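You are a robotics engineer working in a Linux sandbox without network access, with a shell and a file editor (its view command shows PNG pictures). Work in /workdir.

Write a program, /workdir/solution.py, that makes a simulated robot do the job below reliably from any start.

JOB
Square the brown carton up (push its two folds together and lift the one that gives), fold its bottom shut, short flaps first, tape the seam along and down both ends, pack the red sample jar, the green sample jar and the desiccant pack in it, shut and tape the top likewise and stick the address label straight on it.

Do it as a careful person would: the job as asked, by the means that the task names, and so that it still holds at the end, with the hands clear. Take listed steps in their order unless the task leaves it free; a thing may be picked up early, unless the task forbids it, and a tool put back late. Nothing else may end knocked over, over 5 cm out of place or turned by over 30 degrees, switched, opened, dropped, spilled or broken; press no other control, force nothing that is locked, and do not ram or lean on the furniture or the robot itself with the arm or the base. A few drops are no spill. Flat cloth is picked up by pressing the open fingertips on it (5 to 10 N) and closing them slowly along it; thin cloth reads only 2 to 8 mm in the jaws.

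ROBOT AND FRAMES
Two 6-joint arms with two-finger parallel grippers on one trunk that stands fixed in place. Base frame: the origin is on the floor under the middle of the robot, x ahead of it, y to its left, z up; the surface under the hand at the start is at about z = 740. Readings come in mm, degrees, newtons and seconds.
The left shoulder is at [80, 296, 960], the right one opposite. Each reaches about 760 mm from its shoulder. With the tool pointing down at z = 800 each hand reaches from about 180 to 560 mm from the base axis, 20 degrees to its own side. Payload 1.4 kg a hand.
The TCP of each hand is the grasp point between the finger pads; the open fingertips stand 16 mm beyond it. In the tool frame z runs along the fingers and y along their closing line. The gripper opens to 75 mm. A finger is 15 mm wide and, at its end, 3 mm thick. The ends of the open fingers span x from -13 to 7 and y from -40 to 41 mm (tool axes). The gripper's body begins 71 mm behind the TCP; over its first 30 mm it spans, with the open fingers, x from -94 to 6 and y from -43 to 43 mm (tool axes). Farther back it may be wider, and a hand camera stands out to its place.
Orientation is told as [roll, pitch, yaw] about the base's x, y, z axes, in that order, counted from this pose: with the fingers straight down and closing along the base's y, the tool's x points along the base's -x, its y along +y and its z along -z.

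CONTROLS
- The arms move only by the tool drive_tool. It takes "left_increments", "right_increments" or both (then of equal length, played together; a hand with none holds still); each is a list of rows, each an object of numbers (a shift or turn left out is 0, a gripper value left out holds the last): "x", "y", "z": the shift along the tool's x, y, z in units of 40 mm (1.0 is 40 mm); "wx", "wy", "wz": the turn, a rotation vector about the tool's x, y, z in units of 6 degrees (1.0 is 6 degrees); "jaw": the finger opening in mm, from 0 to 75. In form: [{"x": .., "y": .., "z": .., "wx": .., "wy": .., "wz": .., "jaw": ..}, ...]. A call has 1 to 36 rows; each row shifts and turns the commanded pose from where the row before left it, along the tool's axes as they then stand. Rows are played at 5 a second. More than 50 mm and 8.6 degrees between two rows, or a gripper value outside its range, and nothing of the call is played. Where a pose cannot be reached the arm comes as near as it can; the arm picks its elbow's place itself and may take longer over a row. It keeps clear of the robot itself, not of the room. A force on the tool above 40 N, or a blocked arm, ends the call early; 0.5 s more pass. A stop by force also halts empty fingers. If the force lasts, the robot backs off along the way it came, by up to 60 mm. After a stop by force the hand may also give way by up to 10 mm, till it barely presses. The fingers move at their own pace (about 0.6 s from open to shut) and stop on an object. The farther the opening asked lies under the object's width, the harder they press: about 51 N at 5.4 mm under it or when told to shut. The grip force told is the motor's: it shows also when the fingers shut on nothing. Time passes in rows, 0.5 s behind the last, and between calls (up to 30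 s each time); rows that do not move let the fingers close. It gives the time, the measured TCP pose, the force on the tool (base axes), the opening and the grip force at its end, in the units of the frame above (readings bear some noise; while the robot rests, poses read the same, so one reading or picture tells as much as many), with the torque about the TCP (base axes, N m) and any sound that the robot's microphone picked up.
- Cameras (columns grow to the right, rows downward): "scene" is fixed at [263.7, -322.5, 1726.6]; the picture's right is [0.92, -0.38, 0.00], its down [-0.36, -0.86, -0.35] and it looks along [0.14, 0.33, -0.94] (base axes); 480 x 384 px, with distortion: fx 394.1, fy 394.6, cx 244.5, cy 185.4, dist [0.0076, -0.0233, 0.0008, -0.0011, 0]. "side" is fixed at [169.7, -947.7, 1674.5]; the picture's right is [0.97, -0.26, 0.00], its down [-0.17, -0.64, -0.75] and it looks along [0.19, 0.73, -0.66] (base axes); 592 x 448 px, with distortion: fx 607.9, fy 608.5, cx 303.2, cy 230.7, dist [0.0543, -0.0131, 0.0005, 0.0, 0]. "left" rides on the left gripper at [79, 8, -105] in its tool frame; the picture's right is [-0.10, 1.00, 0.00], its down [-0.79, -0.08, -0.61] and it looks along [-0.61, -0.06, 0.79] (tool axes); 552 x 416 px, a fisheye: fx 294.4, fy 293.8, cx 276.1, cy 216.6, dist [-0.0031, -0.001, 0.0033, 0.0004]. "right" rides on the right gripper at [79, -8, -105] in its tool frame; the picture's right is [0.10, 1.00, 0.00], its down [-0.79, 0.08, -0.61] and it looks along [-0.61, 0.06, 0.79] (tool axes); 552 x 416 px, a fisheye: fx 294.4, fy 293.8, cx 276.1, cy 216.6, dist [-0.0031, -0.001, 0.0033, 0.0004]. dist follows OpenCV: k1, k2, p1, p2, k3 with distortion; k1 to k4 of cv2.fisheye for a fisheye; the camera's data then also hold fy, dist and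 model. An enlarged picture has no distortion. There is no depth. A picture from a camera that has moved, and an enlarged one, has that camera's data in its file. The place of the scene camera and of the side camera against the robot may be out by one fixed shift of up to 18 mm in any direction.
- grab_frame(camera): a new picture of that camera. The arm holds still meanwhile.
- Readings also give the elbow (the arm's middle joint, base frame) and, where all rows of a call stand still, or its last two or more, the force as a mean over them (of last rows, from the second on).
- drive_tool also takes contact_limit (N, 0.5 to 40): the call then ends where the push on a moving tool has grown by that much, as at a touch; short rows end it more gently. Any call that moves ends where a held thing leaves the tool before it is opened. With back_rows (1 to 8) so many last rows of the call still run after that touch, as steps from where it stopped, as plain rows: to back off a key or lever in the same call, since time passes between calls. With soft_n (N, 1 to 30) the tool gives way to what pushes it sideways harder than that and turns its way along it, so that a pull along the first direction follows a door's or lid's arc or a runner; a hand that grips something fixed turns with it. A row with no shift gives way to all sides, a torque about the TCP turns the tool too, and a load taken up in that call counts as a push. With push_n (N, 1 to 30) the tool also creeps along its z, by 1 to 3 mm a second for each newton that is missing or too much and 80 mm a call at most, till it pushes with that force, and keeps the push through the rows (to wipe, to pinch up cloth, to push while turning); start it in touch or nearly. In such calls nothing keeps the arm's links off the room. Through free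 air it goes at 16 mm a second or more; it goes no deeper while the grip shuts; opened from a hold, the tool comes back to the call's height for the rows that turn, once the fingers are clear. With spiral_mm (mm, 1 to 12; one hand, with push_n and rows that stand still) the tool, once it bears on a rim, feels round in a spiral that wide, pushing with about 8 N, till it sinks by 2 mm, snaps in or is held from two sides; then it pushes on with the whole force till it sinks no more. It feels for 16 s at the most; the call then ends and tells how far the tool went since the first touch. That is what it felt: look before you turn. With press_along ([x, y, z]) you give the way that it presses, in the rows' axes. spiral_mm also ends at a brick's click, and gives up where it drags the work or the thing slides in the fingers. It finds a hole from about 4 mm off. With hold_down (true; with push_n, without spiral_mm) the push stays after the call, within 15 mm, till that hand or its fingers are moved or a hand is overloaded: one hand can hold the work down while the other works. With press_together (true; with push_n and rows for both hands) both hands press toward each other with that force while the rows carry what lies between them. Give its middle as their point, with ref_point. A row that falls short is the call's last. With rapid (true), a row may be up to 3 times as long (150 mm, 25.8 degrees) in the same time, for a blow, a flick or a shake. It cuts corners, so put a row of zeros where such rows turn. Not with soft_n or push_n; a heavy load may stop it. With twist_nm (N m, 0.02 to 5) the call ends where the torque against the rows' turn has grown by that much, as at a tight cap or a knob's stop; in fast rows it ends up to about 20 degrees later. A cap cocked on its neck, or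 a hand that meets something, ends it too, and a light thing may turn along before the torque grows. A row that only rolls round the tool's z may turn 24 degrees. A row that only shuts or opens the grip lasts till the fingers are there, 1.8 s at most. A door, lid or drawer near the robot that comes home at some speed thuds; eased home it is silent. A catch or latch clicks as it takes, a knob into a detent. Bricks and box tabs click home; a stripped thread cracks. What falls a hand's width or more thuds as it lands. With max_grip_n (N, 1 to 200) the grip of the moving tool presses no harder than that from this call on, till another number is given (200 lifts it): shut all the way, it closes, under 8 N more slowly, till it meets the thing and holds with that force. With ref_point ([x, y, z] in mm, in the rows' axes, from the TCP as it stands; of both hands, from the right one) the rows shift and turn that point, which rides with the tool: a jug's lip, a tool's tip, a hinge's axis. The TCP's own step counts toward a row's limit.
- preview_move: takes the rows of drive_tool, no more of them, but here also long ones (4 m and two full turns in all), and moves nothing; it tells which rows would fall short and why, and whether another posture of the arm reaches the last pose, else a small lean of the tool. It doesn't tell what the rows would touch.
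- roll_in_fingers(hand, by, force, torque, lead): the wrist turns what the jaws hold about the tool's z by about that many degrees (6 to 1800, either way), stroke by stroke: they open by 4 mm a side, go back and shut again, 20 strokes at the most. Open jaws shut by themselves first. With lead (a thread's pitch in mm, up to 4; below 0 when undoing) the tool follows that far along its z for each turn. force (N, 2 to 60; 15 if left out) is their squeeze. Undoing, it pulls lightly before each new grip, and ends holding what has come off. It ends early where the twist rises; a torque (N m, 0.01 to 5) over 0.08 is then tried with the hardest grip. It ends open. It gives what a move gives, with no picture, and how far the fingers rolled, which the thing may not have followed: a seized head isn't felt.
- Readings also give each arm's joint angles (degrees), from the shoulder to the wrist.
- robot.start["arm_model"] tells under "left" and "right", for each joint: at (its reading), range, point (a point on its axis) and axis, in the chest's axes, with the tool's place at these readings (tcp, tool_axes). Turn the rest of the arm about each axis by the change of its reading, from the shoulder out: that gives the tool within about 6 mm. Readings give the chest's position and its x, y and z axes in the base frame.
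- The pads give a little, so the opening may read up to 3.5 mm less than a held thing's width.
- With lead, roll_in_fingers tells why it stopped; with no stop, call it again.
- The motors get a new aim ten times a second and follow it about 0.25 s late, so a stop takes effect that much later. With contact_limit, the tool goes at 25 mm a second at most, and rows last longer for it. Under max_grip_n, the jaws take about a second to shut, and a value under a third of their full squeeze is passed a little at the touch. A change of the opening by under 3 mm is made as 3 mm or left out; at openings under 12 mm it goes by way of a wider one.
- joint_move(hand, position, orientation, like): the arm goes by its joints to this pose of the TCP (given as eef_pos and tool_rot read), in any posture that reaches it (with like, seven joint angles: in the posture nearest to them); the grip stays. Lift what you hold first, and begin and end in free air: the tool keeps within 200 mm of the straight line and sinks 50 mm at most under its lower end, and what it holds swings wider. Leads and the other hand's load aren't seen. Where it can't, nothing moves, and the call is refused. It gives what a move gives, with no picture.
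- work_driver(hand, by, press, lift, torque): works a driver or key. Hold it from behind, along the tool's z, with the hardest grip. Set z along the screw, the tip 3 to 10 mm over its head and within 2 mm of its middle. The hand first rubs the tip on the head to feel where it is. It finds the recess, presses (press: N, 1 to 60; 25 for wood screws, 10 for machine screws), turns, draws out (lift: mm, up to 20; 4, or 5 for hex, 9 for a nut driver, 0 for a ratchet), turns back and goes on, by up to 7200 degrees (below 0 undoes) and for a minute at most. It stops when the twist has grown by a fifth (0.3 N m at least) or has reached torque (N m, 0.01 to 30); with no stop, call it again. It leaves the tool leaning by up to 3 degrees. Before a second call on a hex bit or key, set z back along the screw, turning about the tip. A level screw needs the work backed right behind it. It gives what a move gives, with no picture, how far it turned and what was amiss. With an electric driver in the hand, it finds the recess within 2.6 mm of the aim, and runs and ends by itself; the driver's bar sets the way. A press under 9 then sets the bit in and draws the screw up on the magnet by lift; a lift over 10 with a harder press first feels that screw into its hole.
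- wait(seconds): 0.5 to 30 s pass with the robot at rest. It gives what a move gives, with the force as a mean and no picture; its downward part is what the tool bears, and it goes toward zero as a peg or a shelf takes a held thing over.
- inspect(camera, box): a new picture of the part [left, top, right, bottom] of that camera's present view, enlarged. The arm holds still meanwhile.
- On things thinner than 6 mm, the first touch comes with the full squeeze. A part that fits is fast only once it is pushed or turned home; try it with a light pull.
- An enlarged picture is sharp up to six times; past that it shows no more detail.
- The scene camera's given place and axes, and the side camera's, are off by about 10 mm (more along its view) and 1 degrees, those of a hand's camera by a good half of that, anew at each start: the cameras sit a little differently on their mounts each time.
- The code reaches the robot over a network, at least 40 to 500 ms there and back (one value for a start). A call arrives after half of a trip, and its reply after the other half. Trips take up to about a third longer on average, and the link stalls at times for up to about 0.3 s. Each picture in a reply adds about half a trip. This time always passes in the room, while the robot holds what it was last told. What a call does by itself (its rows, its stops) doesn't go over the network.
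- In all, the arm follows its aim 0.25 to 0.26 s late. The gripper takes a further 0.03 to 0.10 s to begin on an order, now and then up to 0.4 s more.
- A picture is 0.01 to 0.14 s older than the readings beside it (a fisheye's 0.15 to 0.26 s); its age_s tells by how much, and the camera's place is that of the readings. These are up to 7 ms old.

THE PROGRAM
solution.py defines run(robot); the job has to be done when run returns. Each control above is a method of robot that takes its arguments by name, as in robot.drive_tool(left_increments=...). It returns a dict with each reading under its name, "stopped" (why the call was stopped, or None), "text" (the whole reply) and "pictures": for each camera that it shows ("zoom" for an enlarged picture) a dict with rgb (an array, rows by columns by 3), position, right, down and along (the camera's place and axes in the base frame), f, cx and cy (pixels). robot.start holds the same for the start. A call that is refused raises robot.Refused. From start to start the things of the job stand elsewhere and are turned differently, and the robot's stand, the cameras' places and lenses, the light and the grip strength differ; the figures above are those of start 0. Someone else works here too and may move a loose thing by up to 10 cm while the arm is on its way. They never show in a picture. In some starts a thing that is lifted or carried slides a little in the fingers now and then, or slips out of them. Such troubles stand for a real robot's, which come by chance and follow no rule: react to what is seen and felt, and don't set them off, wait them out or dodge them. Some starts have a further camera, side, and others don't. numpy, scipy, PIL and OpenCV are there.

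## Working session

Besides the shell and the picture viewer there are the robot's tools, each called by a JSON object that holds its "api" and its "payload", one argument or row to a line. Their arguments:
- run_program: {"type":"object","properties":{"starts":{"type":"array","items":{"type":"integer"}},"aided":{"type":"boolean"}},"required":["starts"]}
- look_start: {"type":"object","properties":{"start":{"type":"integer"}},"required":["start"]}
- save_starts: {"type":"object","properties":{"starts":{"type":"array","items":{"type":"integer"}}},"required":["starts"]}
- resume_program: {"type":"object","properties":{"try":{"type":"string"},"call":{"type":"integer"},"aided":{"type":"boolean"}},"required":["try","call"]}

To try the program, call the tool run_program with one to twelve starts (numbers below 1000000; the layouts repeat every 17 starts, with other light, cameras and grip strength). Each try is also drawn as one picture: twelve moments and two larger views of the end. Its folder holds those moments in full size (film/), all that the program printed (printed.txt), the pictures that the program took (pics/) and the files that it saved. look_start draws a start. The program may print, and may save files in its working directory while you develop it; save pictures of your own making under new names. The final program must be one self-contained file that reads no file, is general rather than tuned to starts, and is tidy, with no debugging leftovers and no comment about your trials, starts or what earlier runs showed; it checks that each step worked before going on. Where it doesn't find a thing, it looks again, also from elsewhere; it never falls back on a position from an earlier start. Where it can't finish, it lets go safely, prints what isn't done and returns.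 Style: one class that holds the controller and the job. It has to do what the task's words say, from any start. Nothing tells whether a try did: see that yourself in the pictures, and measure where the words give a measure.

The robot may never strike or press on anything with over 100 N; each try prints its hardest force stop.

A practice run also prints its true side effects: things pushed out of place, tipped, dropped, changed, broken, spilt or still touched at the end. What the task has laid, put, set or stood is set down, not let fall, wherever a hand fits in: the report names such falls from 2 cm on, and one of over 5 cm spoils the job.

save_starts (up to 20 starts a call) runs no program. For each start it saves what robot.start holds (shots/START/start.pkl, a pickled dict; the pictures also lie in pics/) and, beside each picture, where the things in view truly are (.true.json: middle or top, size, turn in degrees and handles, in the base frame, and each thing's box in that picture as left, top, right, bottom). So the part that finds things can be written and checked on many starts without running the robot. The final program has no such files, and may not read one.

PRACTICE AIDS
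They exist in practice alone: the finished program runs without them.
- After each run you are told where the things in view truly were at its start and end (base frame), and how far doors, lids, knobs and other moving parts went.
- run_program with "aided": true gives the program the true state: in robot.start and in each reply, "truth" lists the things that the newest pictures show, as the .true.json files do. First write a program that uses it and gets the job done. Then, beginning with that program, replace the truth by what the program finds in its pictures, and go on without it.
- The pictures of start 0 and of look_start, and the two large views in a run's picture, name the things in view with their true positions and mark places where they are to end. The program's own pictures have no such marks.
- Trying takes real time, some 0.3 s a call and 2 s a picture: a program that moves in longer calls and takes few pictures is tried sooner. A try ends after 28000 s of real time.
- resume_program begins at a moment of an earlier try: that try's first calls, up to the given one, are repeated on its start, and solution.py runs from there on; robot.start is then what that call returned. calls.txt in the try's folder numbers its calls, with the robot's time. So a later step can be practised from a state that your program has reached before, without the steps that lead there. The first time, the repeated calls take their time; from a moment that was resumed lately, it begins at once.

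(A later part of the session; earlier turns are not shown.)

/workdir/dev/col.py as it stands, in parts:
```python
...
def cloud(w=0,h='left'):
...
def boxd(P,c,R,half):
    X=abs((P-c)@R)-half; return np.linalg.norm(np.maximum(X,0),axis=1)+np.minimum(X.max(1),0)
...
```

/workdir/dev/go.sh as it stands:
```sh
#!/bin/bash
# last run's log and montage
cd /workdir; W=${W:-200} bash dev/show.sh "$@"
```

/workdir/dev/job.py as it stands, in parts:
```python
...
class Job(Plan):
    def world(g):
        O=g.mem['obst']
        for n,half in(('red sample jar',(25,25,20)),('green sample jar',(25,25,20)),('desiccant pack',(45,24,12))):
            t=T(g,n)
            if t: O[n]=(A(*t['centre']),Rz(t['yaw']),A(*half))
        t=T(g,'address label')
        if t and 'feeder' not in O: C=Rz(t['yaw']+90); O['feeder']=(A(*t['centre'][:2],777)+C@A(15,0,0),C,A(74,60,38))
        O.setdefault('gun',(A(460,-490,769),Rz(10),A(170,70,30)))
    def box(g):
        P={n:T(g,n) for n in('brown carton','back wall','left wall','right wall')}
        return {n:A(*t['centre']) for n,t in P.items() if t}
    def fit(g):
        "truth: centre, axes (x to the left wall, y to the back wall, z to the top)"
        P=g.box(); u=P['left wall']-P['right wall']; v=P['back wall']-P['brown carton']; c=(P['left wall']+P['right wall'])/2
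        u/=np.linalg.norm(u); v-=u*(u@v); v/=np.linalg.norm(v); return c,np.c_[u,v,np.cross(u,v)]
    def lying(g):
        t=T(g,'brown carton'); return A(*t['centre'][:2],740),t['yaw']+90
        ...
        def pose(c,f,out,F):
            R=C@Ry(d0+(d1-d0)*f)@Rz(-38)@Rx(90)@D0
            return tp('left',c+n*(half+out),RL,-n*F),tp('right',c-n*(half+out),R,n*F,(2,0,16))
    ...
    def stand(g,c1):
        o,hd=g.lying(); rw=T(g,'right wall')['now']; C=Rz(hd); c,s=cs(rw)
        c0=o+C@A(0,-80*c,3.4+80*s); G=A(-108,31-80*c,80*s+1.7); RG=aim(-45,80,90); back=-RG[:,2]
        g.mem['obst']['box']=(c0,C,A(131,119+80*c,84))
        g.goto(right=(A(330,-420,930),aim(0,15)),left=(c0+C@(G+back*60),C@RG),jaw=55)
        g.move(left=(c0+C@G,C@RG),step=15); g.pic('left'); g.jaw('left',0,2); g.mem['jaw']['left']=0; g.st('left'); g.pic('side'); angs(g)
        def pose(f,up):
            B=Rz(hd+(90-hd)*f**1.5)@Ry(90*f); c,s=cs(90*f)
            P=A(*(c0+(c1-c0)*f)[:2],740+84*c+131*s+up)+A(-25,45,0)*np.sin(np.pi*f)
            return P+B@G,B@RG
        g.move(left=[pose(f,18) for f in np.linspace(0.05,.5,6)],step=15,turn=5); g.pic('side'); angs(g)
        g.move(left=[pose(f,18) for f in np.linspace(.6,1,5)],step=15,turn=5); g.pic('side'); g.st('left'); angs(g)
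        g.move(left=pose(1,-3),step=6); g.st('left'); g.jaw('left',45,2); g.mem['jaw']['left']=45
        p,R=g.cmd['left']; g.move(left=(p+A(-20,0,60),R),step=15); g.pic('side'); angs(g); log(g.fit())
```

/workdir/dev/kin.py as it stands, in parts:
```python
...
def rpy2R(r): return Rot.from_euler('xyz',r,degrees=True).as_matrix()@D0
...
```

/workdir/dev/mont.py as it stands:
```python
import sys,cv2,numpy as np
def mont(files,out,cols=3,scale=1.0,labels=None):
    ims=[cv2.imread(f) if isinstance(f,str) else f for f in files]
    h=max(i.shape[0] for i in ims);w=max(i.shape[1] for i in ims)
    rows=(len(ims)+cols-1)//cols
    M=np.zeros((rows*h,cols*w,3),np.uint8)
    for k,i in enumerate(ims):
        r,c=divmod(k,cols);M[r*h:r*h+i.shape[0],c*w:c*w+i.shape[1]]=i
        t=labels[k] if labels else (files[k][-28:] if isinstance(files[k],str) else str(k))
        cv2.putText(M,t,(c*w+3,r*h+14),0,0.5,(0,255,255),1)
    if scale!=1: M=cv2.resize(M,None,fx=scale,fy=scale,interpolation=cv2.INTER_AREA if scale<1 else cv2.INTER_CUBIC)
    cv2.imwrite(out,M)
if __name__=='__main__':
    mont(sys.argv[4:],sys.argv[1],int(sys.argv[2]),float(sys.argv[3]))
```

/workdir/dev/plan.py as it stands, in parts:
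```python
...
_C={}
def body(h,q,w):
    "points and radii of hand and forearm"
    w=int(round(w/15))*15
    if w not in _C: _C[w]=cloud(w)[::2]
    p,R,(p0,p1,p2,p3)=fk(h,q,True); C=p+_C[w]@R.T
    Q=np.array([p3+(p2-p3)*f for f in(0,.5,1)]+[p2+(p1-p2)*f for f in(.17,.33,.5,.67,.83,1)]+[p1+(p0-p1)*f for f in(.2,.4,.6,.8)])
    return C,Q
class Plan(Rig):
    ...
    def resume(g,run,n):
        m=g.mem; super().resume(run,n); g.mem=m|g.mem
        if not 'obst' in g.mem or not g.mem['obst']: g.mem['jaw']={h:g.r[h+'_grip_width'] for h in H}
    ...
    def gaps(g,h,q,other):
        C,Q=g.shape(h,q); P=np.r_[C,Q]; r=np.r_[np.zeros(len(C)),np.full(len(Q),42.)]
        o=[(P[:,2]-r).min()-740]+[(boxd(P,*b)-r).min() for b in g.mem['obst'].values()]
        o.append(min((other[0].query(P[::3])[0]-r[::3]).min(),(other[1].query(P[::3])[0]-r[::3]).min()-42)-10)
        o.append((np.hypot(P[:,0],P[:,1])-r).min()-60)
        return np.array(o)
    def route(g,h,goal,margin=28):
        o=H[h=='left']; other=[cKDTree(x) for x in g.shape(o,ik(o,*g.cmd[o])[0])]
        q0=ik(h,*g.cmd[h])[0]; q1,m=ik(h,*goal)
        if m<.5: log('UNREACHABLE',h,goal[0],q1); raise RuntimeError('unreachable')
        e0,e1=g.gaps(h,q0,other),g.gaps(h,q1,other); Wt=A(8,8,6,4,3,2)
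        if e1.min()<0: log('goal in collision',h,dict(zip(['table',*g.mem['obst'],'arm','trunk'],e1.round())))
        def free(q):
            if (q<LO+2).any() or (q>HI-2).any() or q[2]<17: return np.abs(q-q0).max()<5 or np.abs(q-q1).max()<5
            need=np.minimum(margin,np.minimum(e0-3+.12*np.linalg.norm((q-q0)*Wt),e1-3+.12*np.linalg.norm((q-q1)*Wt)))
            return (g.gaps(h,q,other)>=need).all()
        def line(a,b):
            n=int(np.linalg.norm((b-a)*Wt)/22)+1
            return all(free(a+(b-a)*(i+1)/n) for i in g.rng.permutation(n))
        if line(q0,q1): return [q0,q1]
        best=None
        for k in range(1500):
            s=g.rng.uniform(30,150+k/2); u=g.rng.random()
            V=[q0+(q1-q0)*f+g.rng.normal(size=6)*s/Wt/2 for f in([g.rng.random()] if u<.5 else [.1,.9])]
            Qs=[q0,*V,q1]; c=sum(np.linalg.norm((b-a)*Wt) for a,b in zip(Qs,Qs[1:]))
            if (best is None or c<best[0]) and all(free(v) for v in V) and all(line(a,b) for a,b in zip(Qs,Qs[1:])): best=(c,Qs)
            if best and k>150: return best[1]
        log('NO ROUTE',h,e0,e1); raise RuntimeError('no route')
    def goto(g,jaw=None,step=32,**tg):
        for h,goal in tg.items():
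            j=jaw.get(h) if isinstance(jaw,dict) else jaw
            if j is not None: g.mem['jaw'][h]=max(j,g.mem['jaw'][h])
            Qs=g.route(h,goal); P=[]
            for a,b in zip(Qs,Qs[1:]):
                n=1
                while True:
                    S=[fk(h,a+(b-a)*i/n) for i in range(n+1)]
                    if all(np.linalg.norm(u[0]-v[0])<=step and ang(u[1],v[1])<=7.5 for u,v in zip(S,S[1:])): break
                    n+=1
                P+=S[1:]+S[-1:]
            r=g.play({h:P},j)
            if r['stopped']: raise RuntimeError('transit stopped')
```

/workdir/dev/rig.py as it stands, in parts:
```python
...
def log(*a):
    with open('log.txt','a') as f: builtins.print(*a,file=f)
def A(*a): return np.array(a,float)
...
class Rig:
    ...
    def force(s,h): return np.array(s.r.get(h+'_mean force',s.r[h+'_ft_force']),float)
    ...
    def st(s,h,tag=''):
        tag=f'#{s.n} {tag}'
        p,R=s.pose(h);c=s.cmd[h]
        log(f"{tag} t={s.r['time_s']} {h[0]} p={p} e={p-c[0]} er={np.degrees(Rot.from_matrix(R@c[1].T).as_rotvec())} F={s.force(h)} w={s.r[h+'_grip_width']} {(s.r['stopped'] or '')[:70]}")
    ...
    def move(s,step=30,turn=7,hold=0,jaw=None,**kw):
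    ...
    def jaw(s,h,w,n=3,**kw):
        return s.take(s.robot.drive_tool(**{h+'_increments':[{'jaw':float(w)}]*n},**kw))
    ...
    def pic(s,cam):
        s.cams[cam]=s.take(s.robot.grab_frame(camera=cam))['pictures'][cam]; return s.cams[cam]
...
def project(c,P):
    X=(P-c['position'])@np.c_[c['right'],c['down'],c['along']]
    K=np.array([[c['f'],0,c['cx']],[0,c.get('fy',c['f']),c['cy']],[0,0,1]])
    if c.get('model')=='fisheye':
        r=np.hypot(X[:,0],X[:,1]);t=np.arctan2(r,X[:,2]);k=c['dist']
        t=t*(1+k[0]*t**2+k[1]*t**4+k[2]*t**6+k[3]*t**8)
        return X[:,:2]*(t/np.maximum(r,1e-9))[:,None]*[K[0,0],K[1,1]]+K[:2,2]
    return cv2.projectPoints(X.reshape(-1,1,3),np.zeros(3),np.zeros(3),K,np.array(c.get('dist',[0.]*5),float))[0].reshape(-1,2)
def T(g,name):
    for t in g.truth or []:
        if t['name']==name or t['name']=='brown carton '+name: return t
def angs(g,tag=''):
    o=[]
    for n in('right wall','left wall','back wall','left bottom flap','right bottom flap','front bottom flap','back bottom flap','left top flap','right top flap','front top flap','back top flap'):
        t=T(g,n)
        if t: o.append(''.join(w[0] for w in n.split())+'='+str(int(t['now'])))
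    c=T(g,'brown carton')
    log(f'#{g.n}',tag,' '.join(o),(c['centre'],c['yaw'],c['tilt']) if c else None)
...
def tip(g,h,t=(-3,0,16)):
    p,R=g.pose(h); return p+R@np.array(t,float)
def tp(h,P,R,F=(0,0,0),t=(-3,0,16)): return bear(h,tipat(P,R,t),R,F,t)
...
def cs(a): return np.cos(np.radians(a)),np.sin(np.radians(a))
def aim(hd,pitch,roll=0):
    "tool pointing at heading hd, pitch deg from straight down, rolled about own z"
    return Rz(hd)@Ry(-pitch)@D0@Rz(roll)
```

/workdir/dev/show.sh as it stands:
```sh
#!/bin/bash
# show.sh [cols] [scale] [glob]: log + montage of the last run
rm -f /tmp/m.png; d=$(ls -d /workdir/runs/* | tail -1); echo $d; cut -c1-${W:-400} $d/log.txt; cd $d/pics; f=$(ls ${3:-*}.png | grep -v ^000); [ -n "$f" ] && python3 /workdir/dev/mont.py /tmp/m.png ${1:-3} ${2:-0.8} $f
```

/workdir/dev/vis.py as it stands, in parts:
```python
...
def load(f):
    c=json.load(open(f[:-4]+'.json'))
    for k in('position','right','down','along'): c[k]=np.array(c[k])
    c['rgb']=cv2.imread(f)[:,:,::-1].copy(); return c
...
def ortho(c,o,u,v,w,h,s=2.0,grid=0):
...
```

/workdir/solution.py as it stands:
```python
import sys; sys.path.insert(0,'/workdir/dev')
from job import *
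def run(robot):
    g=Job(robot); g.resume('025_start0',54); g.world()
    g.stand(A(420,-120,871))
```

```bash
cd /workdir; bash dev/go.sh 3 0.75
```

```text
/workdir/runs/026_start0
#59  t=73.4 l p=[282.5 -67.1 917. ] e=[ 0.7 -1.4 13.5] er=[-2.  -1.4  0.2] F=[-1.3  1.1  3. ] w=0.0 
#60  rw=80 lw=80 bw=99 lbf=36 rbf=0 fbf=-4 bbf=2 ltf=0 rtf=0 btf=0 ([393.0, -141.0, 743.0], -92.0, 2)
#62  rw=81 lw=81 bw=99 lbf=36 rbf=0 fbf=-4 bbf=1 ltf=0 rtf=0 btf=0 ([393.0, -141.0, 743.0], -92.0, 2)
#64  t=82.2 l p=[400.5 -38.2 995.8] e=[ 0.1  0.9 -1.2] er=[ 0.5  0.5 -0.1] F=[ 3. -5.  3.] w=0.0 
#64  rw=81 lw=81 bw=99 lbf=36 rbf=0 fbf=-4 bbf=1 ltf=0 rtf=0 btf=0 ([393.0, -141.0, 743.0], -92.0, 2)
#65  t=83.9 l p=[400.4 -38.2 976.7] e=[-0.   0.9  0.7] er=[ 0.3  0.3 -0.1] F=[ 2.1 -2.8  1.4] w=0.0 
#68  rw=81 lw=81 bw=99 lbf=36 rbf=0 fbf=-4 bbf=1 ltf=0 rtf=0 btf=0 ([393.0, -141.0, 743.0], -92.0, 2)
(array([ 395. , -153. ,  824.5]), array([[ 0.,  0.,  1.],
       [ 1., -0., -0.],
       [ 0.,  1., -0.]]))
```

View /tmp/m.png

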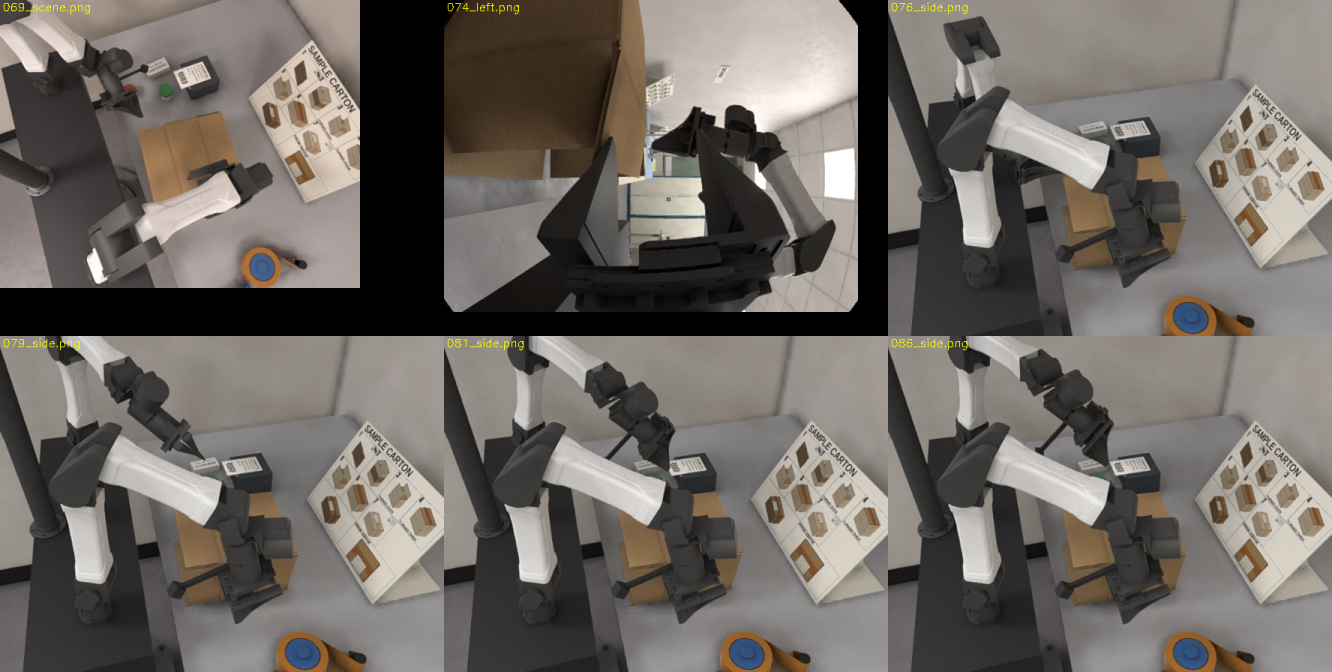

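```bash
cd /workdir; cat > dev/ov.py <<'E'
"overlay truth panels on a picture: ov.py run n pic"
import sys,pickle; sys.path.insert(0,'/workdir/dev')
from vis import *; from rig import *
def panels(truth):
    o={}
    for t in truth:
        if 'pivot' in t:
            p,c,a=A(*t['pivot']),A(*t['centre']),A(*t['axis']); d=c-p; s=d@a; p=p+a*s; d=d-a*s; n=t['name']
            hl=(50.5 if 'back' in n else 47) if 'wall' in n else (115 if 'front' in n or 'back' in n else 79)
            o[n[13:]]=np.array([p-a*hl,p+a*hl,p+a*hl+2*d,p-a*hl+2*d])
    return o
def draw(c,Ps,col=(0,255,0),s=2,im=None):
    if im is None: im=cv2.resize(c['rgb'][:,:,::-1],None,fx=s,fy=s,interpolation=cv2.INTER_CUBIC)
    for P in Ps:
        L=np.concatenate([np.linspace(a,b,12) for a,b in zip(P,np.roll(P,-1,0))]); u=(project(c,L)+.5)*s-.5
        cv2.polylines(im,[np.round(u).astype(np.int32)],True,col,1)
    return im
if __name__=='__main__':
    import glob
    d=glob.glob(f'/workdir/runs/{sys.argv[1]}*')[0]; st=pickle.load(open(f'{d}/st{sys.argv[2]}.pkl','rb')); c=load(glob.glob(f'{d}/pics/{sys.argv[3]}*.png')[0])
    im=draw(c,panels(st['truth']).values())
    for h in H:
        p,R=A(*st[h+'_eef_pos']),rpy2R(st[h+'_tool_rot']); w=st[h+'_grip_width']/2
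        for y in(w,-w): draw(c,[p+np.array([(2,y,16),(-8,y,16),(-33,y,-8),(-57,y,-27),(0,y,-40)])@R.T],(255,0,255),im=im)
        print(h,p,w)
    cv2.imwrite('/tmp/m.png',im)
E
python3 dev/ov.py 026 58 074_left
```

```text
left [283.9 -67.3 933.9] 27.25
right [ 330.4 -418.5  928.2] 27.35
```

View /tmp/m.png

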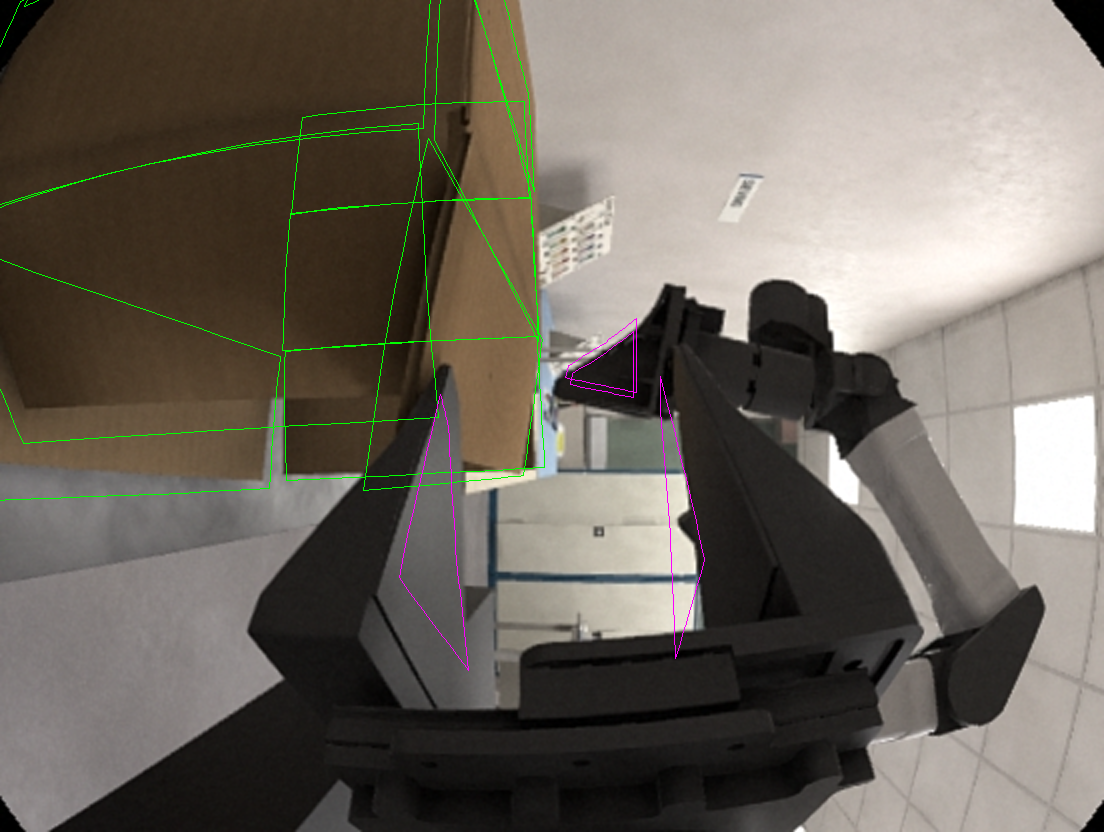

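```bash
cd /workdir; python3 - <<'E'
s=open('dev/job.py').read()
s=s.replace("left=(c0+C@(G+back*60),C@RG),jaw=55)","left=(c0+C@(G+A(-72,25,0)),C@aim(-38,76,90)),jaw=60); g.st('left')")
s=s.replace("RG=aim(-45,80,90); back=-RG[:,2]","RG=aim(-42,80,90)")
s=s.replace("G=A(-108,31-80*c,","G=A(-108,24-80*c,")
open('dev/job.py','w').write(s)
s=open('dev/plan.py').read()
s=s.replace("            if r['stopped']: raise","            if np.linalg.norm(g.pose(h)[0]-goal[0])>12: g.st(h,'OFF after transit')\n            if r['stopped']: raise")
open('dev/plan.py','w').write(s)
E
python3 dev/dry.py
```

```text
calls 15 margins {'left': np.float64(10.5511984765877), 'right': np.float64(26.863615511408995)}
```

{"api": "resume_program", "payload": {
  "try": "025_start0",
  "call": 54,
  "aided": true
}}

```text
start 0: the program ran to its end; ended at 91 s after 15 calls; force stops 0; side effects: none; picture: runs/027_start0/film.png
truly, at the start (base frame, mm): brown carton middle [412.0, -70.0, 742.0], turned -90.0 degrees; red sample jar middle [300.0, 237.0, 760.0], turned 121.0 degrees; brown carton inside top [367.0, -70.0, 823.0], turned -90.0 degrees; green sample jar middle [424.0, 189.0, 760.0], turned -6.0 degrees; desiccant pack middle [430.0, 304.0, 752.0], turned -174.0 degrees; address label middle [527.0, 190.0, 815.0], turned -90.0 degrees; brown carton left bottom flap middle [325.0, -35.0, 748.0], turned to 0.0 degrees (shut 90.0, open 0.0); brown carton front bottom flap middle [321.0, -70.0, 742.0], turned to 0.0 degrees (shut 90.0, open 0.0); brown carton left wall middle [412.0, -35.0, 748.0], turned to 2.0 degrees (shut 90.0, open 0.0); brown carton back bottom flap middle [321.0, -230.0, 751.0], turned to 0.0 degrees (shut 90.0, open 0.0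); brown carton right bottom flap middle [324.0, -265.0, 745.0], turned to -0.0 degrees (shut 90.0, open 0.0); brown carton back wall middle [412.0, -230.0, 751.0], turned to 178.0 degrees (shut 90.0, open 0.0); brown carton left top flap middle [499.0, -35.0, 748.0], turned to 0.0 degrees (shut 90.0, open 0.0); brown carton front top flap middle [503.0, -70.0, 742.0], turned to 0.0 degrees (shut 90.0, open 0.0); brown carton right wall middle [412.0, -265.0, 745.0], turned to 2.0 degrees (shut 90.0, open 0.0); brown carton back top flap middle [503.0, -230.0, 751.0], turned to 0.0 degrees (shut 90.0, open 0.0)
truly, at the end (base frame, mm): brown carton middle [375.0, -105.0, 743.0], turned -88.0 degrees; green sample jar middle [424.0, 189.0, 760.0], turned -6.0 degrees; desiccant pack middle [430.0, 304.0, 752.0], turned -174.0 degrees; address label middle [527.0, 190.0, 815.0], turned -90.0 degrees; brown carton back wall middle [381.0, -128.0, 905.0], turned to 98.5 degrees (shut 90.0, open 0.0); brown carton back bottom flap middle [289.0, -131.0, 907.0], turned to 1.5 degrees (shut 90.0, open 0.0); brown carton back top flap middle [472.0, -125.0, 902.0], turned to 0.0 degrees (shut 90.0, open 0.0); brown carton right bottom flap middle [294.0, -236.0, 826.0], turned to -0.2 degrees (shut 90.0, open 0.0); brown carton left wall middle [375.0, 1.0, 825.0], turned to 81.5 degrees (shut 90.0, open 0.0); brown carton right wall middle [381.0, -233.0, 824.0], turned to 81.5 degrees (shut 90.0, open 0.0); blue tape gun middle [436.0, -486.0, 769.0], turned 10.0 degrees; brown carton left bottom flap middle [296.0, -26.0, 823.0], turned to 37.1 degrees (shut 90.0, open 0.0); brown carton left top flap middle [462.0, 3.0, 822.0], turned to 0.0 degrees (shut 90.0, open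 0.0); brown carton right top flap middle [469.0, -231.0, 821.0], turned to -0.0 degrees (shut 90.0, open 0.0); brown carton front bottom flap middle [284.0, -107.0, 743.0], turned to -3.7 degrees (shut 90.0, open 0.0); label feeder middle [553.0, 190.0, 777.0], turned -90.0 degrees
truly, parts that move: brown carton left bottom flap turns from 90 (shut) to 0 (open) degrees: 0 at the start, 0 to 37.6 on the way, 37.1 at the end; brown carton front bottom flap turns from 90 (shut) to 0 (open) degrees: 0 at the start, -6.8 to 0 on the way, -3.7 at the end; brown carton left wall turns from 90 (shut) to 0 (open) degrees: 2 at the start, 2 to 84.5 on the way, 81.5 at the end; brown carton back bottom flap turns from 90 (shut) to 0 (open) degrees: 0 at the start, 0 to 11.9 on the way, 1.5 at the end; brown carton right bottom flap turns from 90 (shut) to 0 (open) degrees: -0 at the start, -0.2 to -0 on the way, -0.2 at the end; brown carton back wall turns from 90 (shut) to 0 (open) degrees: 178 at the start, 95.5 to 178 on the way, 98.5 at the end; brown carton left top flap turns from 90 (shut) to 0 (open) degrees: 0 at the start, 0 to 0 on the way, 0 at the end; brown carton front top flap turns from 90 (shut) to 0 (open) degrees: 0 at the start, 0 to 1.5 on the way, 1.5 at the end
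```

```bash
cd /workdir; bash dev/go.sh 3 0.7
```

```text
/workdir/runs/027_start0
goal in collision left {'table': np.float64(134.0), 'red sample jar': np.float64(187.0), 'green sample jar': np.float64(250.0), 'desiccant pack': np.float64(293.0), 'feeder': np.float64(295.0), 'gun':
#57 OFF after transit t=73.7 l p=[221.4 -42.1 936.8] e=[ 8.9 -3.  33.3] er=[-7.2 -1.9  2.7] F=[1.7 0.8 7.9] w=59.1 
#57  t=73.7 l p=[221.4 -42.1 936.8] e=[ 8.9 -3.  33.3] er=[-7.2 -1.9  2.7] F=[1.7 0.8 7.9] w=59.1 
#60  t=77.0 l p=[263.2 -65.2 916.8] e=[-17.7   7.5  13.3] er=[-1.6 -0.2  0.9] F=[-1.2  0.9  3.7] w=0.0 
#61  rw=80 lw=80 bw=99 lbf=37 rbf=0 fbf=-4 bbf=3 ltf=0 rtf=0 btf=0 ([375.0, -105.0, 743.0], -88.0, 2)
#63  rw=81 lw=81 bw=98 lbf=37 rbf=0 fbf=-3 bbf=1 ltf=0 rtf=0 btf=0 ([375.0, -105.0, 743.0], -88.0, 2)
#65  t=85.8 l p=[389.5 -28.6 992. ] e=[-17.9  10.5  -5. ] er=[1.4 1.3 0.8] F=[ 3.7 -6.3  2.1] w=0.0 
#65  rw=81 lw=81 bw=98 lbf=37 rbf=0 fbf=-3 bbf=1 ltf=0 rtf=0 btf=0 ([375.0, -105.0, 743.0], -88.0, 2)
#66  t=87.4 l p=[388.3 -27.9 972.9] e=[-19.1  11.2  -3.1] er=[1.3 1.4 0.7] F=[ 2.7 -2.   1.3] w=0.0 
#69  rw=81 lw=81 bw=98 lbf=37 rbf=0 fbf=-3 bbf=1 ltf=0 rtf=0 btf=0 ([375.0, -105.0, 743.0], -88.0, 2)
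(array([ 378. , -116. ,  824.5]), array([[-0.,  0.,  1.],
       [ 1., -0.,  0.],
       [ 0.,  1., -0.]]))
```

```bash
cd /workdir; head -1 runs/027_start0/log.txt | sed 's/np.float64//g'; python3 - <<'E'
import pickle
for n in(56,57,58):
    d=pickle.load(open(f'runs/027_start0/st{n}.pkl','rb')); print(n,d['text'][:700],'\n')
E
ls runs/027_start0/film; python3 dev/mont.py /tmp/m.png 3 0.8 runs/027_start0/film/0[2-4]*
```

```text
goal in collision left {'table': (134.0), 'red sample jar': (187.0), 'green sample jar': (250.0), 'desiccant pack': (293.0), 'feeder': (295.0), 'gun': (415.0), 'box': (37.0), 'arm': (187.0), 'trunk': (-22.0)}
56 time_s: 72.8
left_eef_pos: [221.4, -42.1, 936.8]
left_tool_rot: [82.4, -3.9, -132.5]
left_ft_force: [1.6, 0.1, 7.6]
left_torque: [0.08, -0.06, -0.07]
left_grip_width: 59.2
left_gripper_force: 0.1
left_joint angles: [87.6, 17.8, 0.0, 155.3, -72.5, 134.0, -78.7]
left_elbow: [64.1, 200.3, 1211.2]
right_eef_pos: [330.6, -418.4, 927.5]
right_tool_rot: [0.4, -14.8, 0.2]
right_ft_force: [2.5, -1.1, 0.1]
right_torque: [0.03, -0.01, 0.0]
right_grip_width: 59.7
right_gripper_force: 0.1
right_joint angles: [-23.9, 2.6, 0.0, 113.1, 50.9, 83.6, -23.3]
right_elbow: [89.0, -313.1, 1224.1]
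left joints allow a turn about the tool's z of: [0.0, -40.0]
chest position: [0.0, -0.0, 960.1]
chest axes: [[1.0, 0.0, 

57 time_s: 73.7
left_eef_pos: [221.4, -42.1, 936.8]
left_tool_rot: [82.4, -3.9, -132.5]
left_ft_force: [1.6, 0.4, 8.3]
left_mean force: [1.68, 0.75, 7.88]
left_torque: [0.09, -0.07, -0.02]
left_grip_width: 59.1
left_gripper_force: 0.0
left_joint angles: [87.6, 17.8, 0.0, 155.3, -72.5, 134.0, -78.7]
left_elbow: [64.1, 200.3, 1211.2]
right_eef_pos: [330.5, -418.4, 927.5]
right_tool_rot: [0.4, -14.8, 0.2]
right_ft_force: [2.0, -0.2, -0.2]
right_mean force: [2.26, -0.84, 0.33]
right_torque: [0.03, 0.01, -0.01]
right_grip_width: 59.7
right_gripper_force: 0.1
right_joint angles: [-23.9, 2.6, 0.0, 113.1, 50.9, 83.6, -23.3]
right_elbow: [89.0, -313.1, 1224.1]
left joints allow a turn about the tool's z 

58 time_s: 75.3
left_eef_pos: [261.8, -69.3, 936.7]
left_tool_rot: [85.4, -2.4, -138.2]
left_ft_force: [-3.9, 2.3, 8.2]
left_torque: [0.19, 0.16, 0.11]
left_grip_width: 59.2
left_gripper_force: 0.1
left_joint angles: [77.9, 25.0, 0.0, 151.3, -81.0, 119.4, -85.0]
left_elbow: [87.0, 171.0, 1199.0]
left hand out of reach, approached as far as the arm can: row 5 (row 5: the arm would meet the robot's body; short by 8.0 mm and 1.0 degrees)
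right_eef_pos: [330.5, -418.4, 927.5]
right_tool_rot: [0.4, -14.8, 0.2]
right_ft_force: [2.6, -0.3, 0.4]
right_torque: [0.02, -0.02, 0.01]
right_grip_width: 59.7
right_gripper_force: 0.0
right_joint angles: [-23.9, 2.6, 0.0, 113.2, 50.9, 83.6, -23.3]
right_elbow:  

00_62s.png
01_62s.png
02_62s.png
03_62s.png
04_73s.png
05_73s.png
06_81s.png
07_81s.png
08_87s.png
09_87s.png
10_91s.png
11_91s.png
```

View /tmp/m.png

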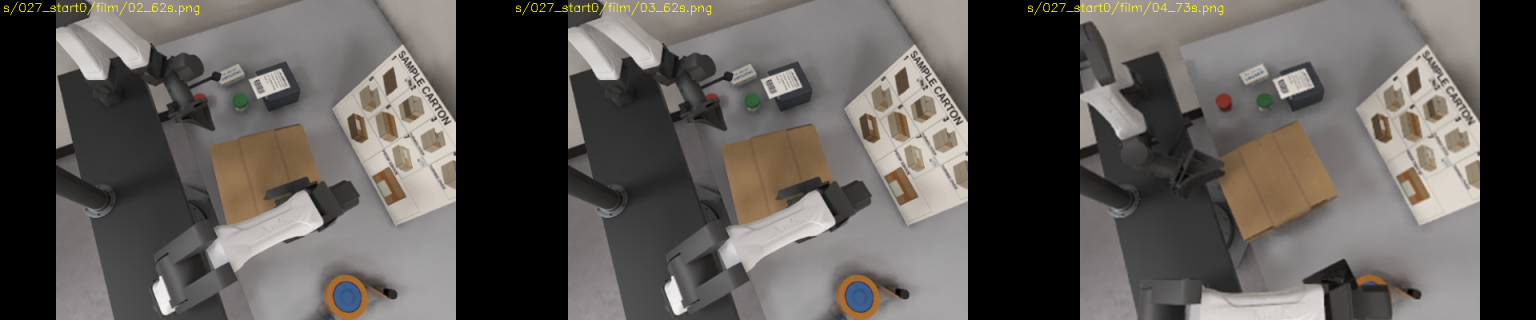

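```bash
cd /workdir; python3 - <<'E'
import sys; sys.path.insert(0,'dev')
from vis import *; from mont import mont
a=load('shots/0/pics/000_scene.png'); b=load('shots/0/pics/000_side.png')
ims=[]
for z in(860,890):
  for c in(a,b): ims.append(ortho(c,(0,0,z),(0,-1,0),(1,0,0),(-450,450),(-150,250),.8,50))
mont(ims,'/tmp/m.png',2)
E
```

```text
(no output)
```

View /tmp/m.png

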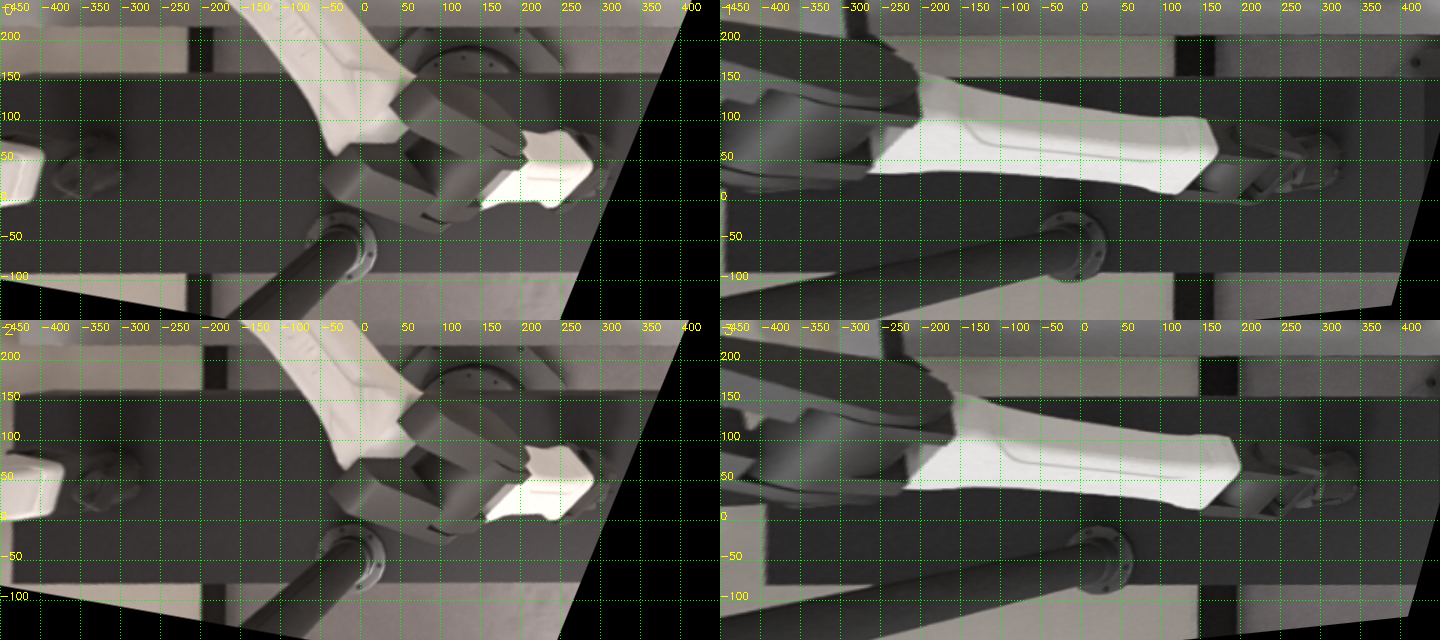

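```bash
cd /workdir
python3 - <<'E'
s=open('dev/plan.py').read()
s=s.replace("_C[w]=cloud(w)[::2]","C=cloud(w); _C[w]=C[np.unique(np.round(C/11),axis=0,return_index=True)[1]]")
s=s.replace("o.append((np.hypot(P[:,0],P[:,1])-r).min()-60)","o.append(min((np.hypot(P[:,0]+55,P[:,1])-r).min()-35,(boxd(P,A(35,0,660),np.eye(3),A(125,450,200))-r).min()))")
open('dev/plan.py','w').write(s)
s=open('dev/rig.py').read()
s=s.replace("            if r['stopped']:\n                log('STOP',r['stopped'])","            if 'out of reach' in r['text']: log('SHORT',r['text'][r['text'].find('out of reach')-11:][:200].split('\\n')[0])\n            if r['stopped']:\n                log('STOP',r['stopped'])")
open('dev/rig.py','w').write(s)
s=open('dev/job.py').read()
s=s.replace("C@aim(-38,76,90)","C@aim(-42,62,90)").replace("RG=aim(-42,80,90)","RG=aim(-42,80,90); RP=aim(-42,68,90)")
s=s.replace("g.move(left=(c0+C@G,C@RG),step=15)","g.move(left=(c0+C@(G+A(0,0,5)),C@RP),step=15)")
s=s.replace("G+A(-72,25,0)","G+A(-68,25,8)")
open('dev/job.py','w').write(s)
s=open('dev/plan.py').read()
s=s.replace("e1.round())))","e1.round().tolist())))").replace("if e1.min()<0","if e1.min()<12")
open('dev/plan.py','w').write(s)
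E
python3 dev/dry.py; grep -i coll /tmp/dry/log.txt
```

```text
calls 15 margins {'left': np.float64(9.816496752713306), 'right': np.float64(26.863615511408995)}
```

{"api": "resume_program", "payload": {
  "try": "025_start0",
  "call": 54,
  "aided": true
}}

```text
start 0: the program ran to its end; ended at 96 s after 15 calls; force stops 0; side effects: none; picture: runs/028_start0/film.png
truly, at the start (base frame, mm): brown carton middle [412.0, -70.0, 742.0], turned -90.0 degrees; red sample jar middle [300.0, 237.0, 760.0], turned 121.0 degrees; brown carton inside top [367.0, -70.0, 823.0], turned -90.0 degrees; green sample jar middle [424.0, 189.0, 760.0], turned -6.0 degrees; desiccant pack middle [430.0, 304.0, 752.0], turned -174.0 degrees; address label middle [527.0, 190.0, 815.0], turned -90.0 degrees; brown carton left bottom flap middle [325.0, -35.0, 748.0], turned to 0.0 degrees (shut 90.0, open 0.0); brown carton front bottom flap middle [321.0, -70.0, 742.0], turned to 0.0 degrees (shut 90.0, open 0.0); brown carton left wall middle [412.0, -35.0, 748.0], turned to 2.0 degrees (shut 90.0, open 0.0); brown carton back bottom flap middle [321.0, -230.0, 751.0], turned to 0.0 degrees (shut 90.0, open 0.0); brown carton right bottom flap middle [324.0, -265.0, 745.0], turned to -0.0 degrees (shut 90.0, open 0.0); brown carton back wall middle [412.0, -230.0, 751.0], turned to 178.0 degrees (shut 90.0, open 0.0); brown carton left top flap middle [499.0, -35.0, 748.0], turned to 0.0 degrees (shut 90.0, open 0.0); brown carton front top flap middle [503.0, -70.0, 742.0], turned to 0.0 degrees (shut 90.0, open 0.0); brown carton right wall middle [412.0, -265.0, 745.0], turned to 2.0 degrees (shut 90.0, open 0.0); brown carton back top flap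 middle [503.0, -230.0, 751.0], turned to 0.0 degrees (shut 90.0, open 0.0)
truly, at the end (base frame, mm): brown carton middle [410.0, -203.0, 871.0], turned -4.0 degrees; red sample jar middle [300.0, 237.0, 760.0], turned 121.0 degrees; brown carton inside top [416.0, -121.0, 916.0], turned -4.0 degrees; desiccant pack middle [430.0, 304.0, 752.0], turned -174.0 degrees; address label middle [527.0, 190.0, 815.0], turned -90.0 degrees; brown carton back bottom flap middle [444.0, -42.0, 963.0], turned to -0.8 degrees (shut 90.0, open 0.0); brown carton left bottom flap middle [335.0, -120.0, 951.0], turned to 37.1 degrees (shut 90.0, open 0.0); brown carton back wall middle [444.0, -43.0, 871.0], turned to 98.4 degrees (shut 90.0, open 0.0); brown carton front bottom flap middle [410.0, -205.0, 963.0], turned to -3.6 degrees (shut 90.0, open 0.0); brown carton left wall middle [311.0, -115.0, 871.0], turned to 81.6 degrees (shut 90.0, open 0.0); brown carton right bottom flap middle [544.0, -131.0, 959.0], turned to -0.0 degrees (shut 90.0, open 0.0); blue tape gun middle [436.0, -486.0, 769.0], turned 10.0 degrees; brown carton right wall middle [544.0, -131.0, 871.0], turned to 81.6 degrees (shut 90.0, open 0.0); brown carton back top flap middle [444.0, -42.0, 780.0], turned to -1.0 degrees (shut 90.0, open 0.0); brown carton left top flap middle [311.0, -115.0, 784.0], turned to 0.0 degrees (shut 90.0, open 0.0); brown carton front top flap middle [410.0, -202.0, 780.0], turned to 1.2 degrees (shut 90.0, open 0.0)
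truly, parts that move: brown carton left bottom flap turns from 90 (shut) to 0 (open) degrees: 0 at the start, 0 to 37.3 on the way, 37.1 at the end; brown carton front bottom flap turns from 90 (shut) to 0 (open) degrees: 0 at the start, -3.9 to 0 on the way, -3.6 at the end; brown carton left wall turns from 90 (shut) to 0 (open) degrees: 2 at the start, 2 to 81.8 on the way, 81.6 at the end; brown carton back bottom flap turns from 90 (shut) to 0 (open) degrees: 0 at the start, -9.5 to 0 on the way, -0.8 at the end; brown carton right bottom flap turns from 90 (shut) to 0 (open) degrees: -0 at the start, -0 to -0 on the way, -0 at the end; brown carton back wall turns from 90 (shut) to 0 (open) degrees: 178 at the start, 98.2 to 178 on the way, 98.4 at the end; brown carton left top flap turns from 90 (shut) to 0 (open) degrees: 0 at the start, 0 to 0 on the way, 0 at the end; brown carton front top flap turns from 90 (shut) to 0 (open) degrees: 0 at the start, 0 to 1.5 on the way, 1.2 at the end
```

```bash
cd /workdir; bash dev/go.sh 3 0.7
```

```text
/workdir/runs/028_start0
#57  t=79.4 l p=[215.8 -42.3 916.9] e=[-0.7 -2.7  5.4] er=[-1.1 -0.2 -0.1] F=[1.  0.5 0.9] w=59.8 
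#60  t=82.7 l p=[285.3 -82.7 939.2] e=[  4.4 -10.   30.7] er=[-6.2 -2.1  0.3] F=[-0.7  0.1  2.4] w=2.8 
#61  rw=81 lw=81 bw=98 lbf=37 rbf=0 fbf=-3 bbf=-9 ltf=0 rtf=0 btf=0 ([386.0, -87.0, 756.0], -100.0, 7)
#63  rw=81 lw=81 bw=98 lbf=37 rbf=0 fbf=-3 bbf=-2 ltf=0 btf=0 ([302.0, -83.0, 842.0], -68.0, 50)
#65  t=91.4 l p=[402.8 -33.3 994.6] e=[-4.6  5.8 -2.4] er=[ 2.1  1.3 -1.3] F=[ 2.3 -2.4  3.8] w=2.8 
#65  rw=81 lw=81 bw=98 lbf=37 rbf=0 fbf=-3 bbf=-4 ltf=0 btf=-1 ([403.0, -206.0, 881.0], -5.0, 91)
#66  t=93.1 l p=[411.1 -36.6 990.4] e=[ 3.7  2.5 14.4] er=[ 0.3 -1.5 -0.4] F=[ 3.7 -2.   5. ] w=2.8 
#69  rw=81 lw=81 bw=98 lbf=37 rbf=0 fbf=-3 bbf=0 ltf=0 btf=-1 ([410.0, -203.0, 871.0], -4.0, 90)
(array([ 427.5, -123. ,  871. ]), array([[-1. ,  0.1,  0. ],
       [ 0.1,  1. ,  0. ],
       [ 0. ,  0. , -1. ]]))
```

```bash
cd /workdir
cat >> dev/job.py <<'E'
    def upright(g,near):
        "truth: centre and seam heading (closest to near) of the standing box"
        P=g.box(); u=P['left wall']-P['right wall']; a=np.degrees(np.arctan2(u[1],u[0])); a=(a-near+90)%180-90+near
        c=(P['left wall']+P['right wall'])/2; return c[:2],a
    def setbox(g,c,a,top): g.mem['obst']['box']=(A(*c,(740+top)/2),Rz(a),A(125,88,(top-740)/2))
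    def park(g,h):
        s=1 if h=='left' else -1; g.goto(**{h:(A(300,330 if s>0 else -430,960),aim(0,15))})
    def turn(g,a0,a1,c1,zh):
        g.pic('scene'); c0,a0=g.upright(a0); g.setbox(c0,a0,zh+80); G=A(-20,82,zh+55)
        def pose(f,up):
            a=a0+(a1-a0)*f; return A(*(c0+(c1-c0)*f),up)+Rz(a)@G,aim(a,32)
        g.goto(right=pose(0,72),jaw=60); g.move(right=pose(0,0),step=15); g.jaw('right',0,2); g.st('right')
        g.move(right=[pose(f,6) for f in np.linspace(0,1,10)]+[pose(1,-2)],step=15,turn=6); g.st('right'); g.jaw('right',50,2); g.mem['jaw']['right']=50
        g.move(right=pose(1,72),step=20); g.pic('scene'); c,a=g.upright(a1); log('turned',c,a); angs(g); g.setbox(c,a,zh+80)
    def pair(g,near,half,zh,rest,end,M,pitch,r=62):
        "fold the flaps that stand to the left and right"
        c,a=g.upright(near); C=Rz(a-near)
        def pose(h,f,off,F,pi):
            s=1 if h=='left' else -1; k,n=cs(f)
            return tp(h,A(*c,zh)+C@A(0,s*(half-r*n+off*k),r*k+off*n),C@aim(-90*s,pi),C@A(0,-s*k,-n)*F)
        g.goto(left=pose('left',rest[0],40,0,pitch[0]),right=pose('right',rest[1],40,0,pitch[0]),jaw=0)
        for fs in(np.linspace(0,.3,5),np.linspace(.37,.65,5),np.linspace(.72,1,5)):
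            g.move(**{h:[pose(h,q+(end-q)*f,4,min(1,.3+f*3)*M/r,pitch[0]+(pitch[1]-pitch[0])*f) for f in fs] for h,q in zip(H,rest)},step=8); g.pic('side'); angs(g)
            log([C.T@(tip(g,h)-A(*c,zh)) for h in H],g.force('left'),g.force('right'))
        g.move(**{h:[pose(h,end-20,4,0,pitch[1]),pose(h,end-40,10,0,pitch[1]),pose(h,end-50,45,0,pitch[1])] for h in H},step=15); g.pic('scene'); angs(g)
E
cat > solution.py <<'E'
import sys; sys.path.insert(0,'/workdir/dev')
from job import *
def run(robot):
    g=Job(robot); g.resume('028_start0',69); g.world()
    g.setbox(*g.upright(0),1002); g.park('left')
    g.turn(0,80,A(410,-90),922)
    g.pair(90,116,918.5,(0,37),122,330,(52,42))
    g.park('left')
    g.turn(80,0,A(410,-110),922)
    g.pair(0,81,922,(0,0),92,480,(55,55))
E
python3 - <<'E'
s=open('/workdir/dev/job.py').read()
s=s.replace("c=(P['left wall']+P['right wall'])/2; return c[:2],a","c=(P['left wall']+P['right wall'])/2\n        if type(g.robot).__name__=='Fake': return g.mem.get('fc',c[:2]),g.mem.get('fa',a)\n        return c[:2],a")
s=s.replace("g.move(right=pose(1,72),step=20);","g.move(right=pose(1,72),step=20); g.mem.update(fc=c1,fa=a1);")
open('/workdir/dev/job.py','w').write(s)
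E
python3 dev/dry.py; grep -i coll /tmp/dry/log.txt
```

```text
calls 38 margins {'left': np.float64(18.12253844541017), 'right': np.float64(1.240245514859808)}
goal in collision right {'table': 231.0, 'red sample jar': 457.0, 'green sample jar': 420.0, 'desiccant pack': 522.0, 'feeder': 380.0, 'gun': 202.0, 'box': -10.0, 'arm': 236.0, 'trunk': 111.0}
goal in collision left {'table': 227.0, 'red sample jar': 207.0, 'green sample jar': 187.0, 'desiccant pack': 235.0, 'feeder': 157.0, 'gun': 469.0, 'box': 30.0, 'arm': -7.0, 'trunk': 108.0}
```

```bash
cd /workdir; sed -i "s/g.goto(left=pose('left',rest\[0\],40,0,pitch\[0\]),right=pose('right',rest\[1\],40,0,pitch\[0\]),jaw=0)/g.goto(right=pose('right',rest[1]\/2,45,0,pitch[0]),left=pose('left',rest[0]\/2,45,0,pitch[0]),jaw=0)/" dev/job.py; python3 dev/dry.py; grep -i coll /tmp/dry/log.txt
```

```text
UNREACHABLE right [ 410.  -250.8  990.7] [ -10.    22.5   83.5   87.9   36.2 -107.1]
  File "/workdir/solution.py", line 10, in run
    g.pair(0,81,922,(0,0),92,480,(55,55))
    ~~~~~~^^^^^^^^^^^^^^^^^^^^^^^^^^^^^^^
  File "/workdir/dev/job.py", line 80, in pair
    g.goto(right=pose('right',rest[1]/2,45,0,pitch[0]),left=pose('left',rest[0]/2,45,0,pitch[0]),jaw=0)
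    ~~~~~~^^^^^^^^^^^^^^^^^^^^^^^^^^^^^^^^^^^^^^^^^^^^^^^^^^^^^^^^^^^^^^^^^^^^^^^^^^^^^^^^^^^^^^^^^^^^^
  File "/workdir/dev/plan.py", line 59, in goto
    Qs=g.route(h,goal); P=[]
  File "/workdir/dev/plan.py", line 36, in route
    if m<.5: log('UNREACHABLE',h,goal[0],q1); raise RuntimeError('unreachable')
                                              ^^^^^^^^^^^^^^^^^^^^^^^^^^^^^^^^^
RuntimeError: unreachable

calls 28 margins {'left': np.float64(17.159059864790464), 'right': np.float64(16.524825180709115)}
goal in collision right {'table': 230.0, 'red sample jar': 480.0, 'green sample jar': 444.0, 'desiccant pack': 547.0, 'feeder': 405.0, 'gun': 192.0, 'box': 11.0, 'arm': 484.0, 'trunk': 110.0}
```

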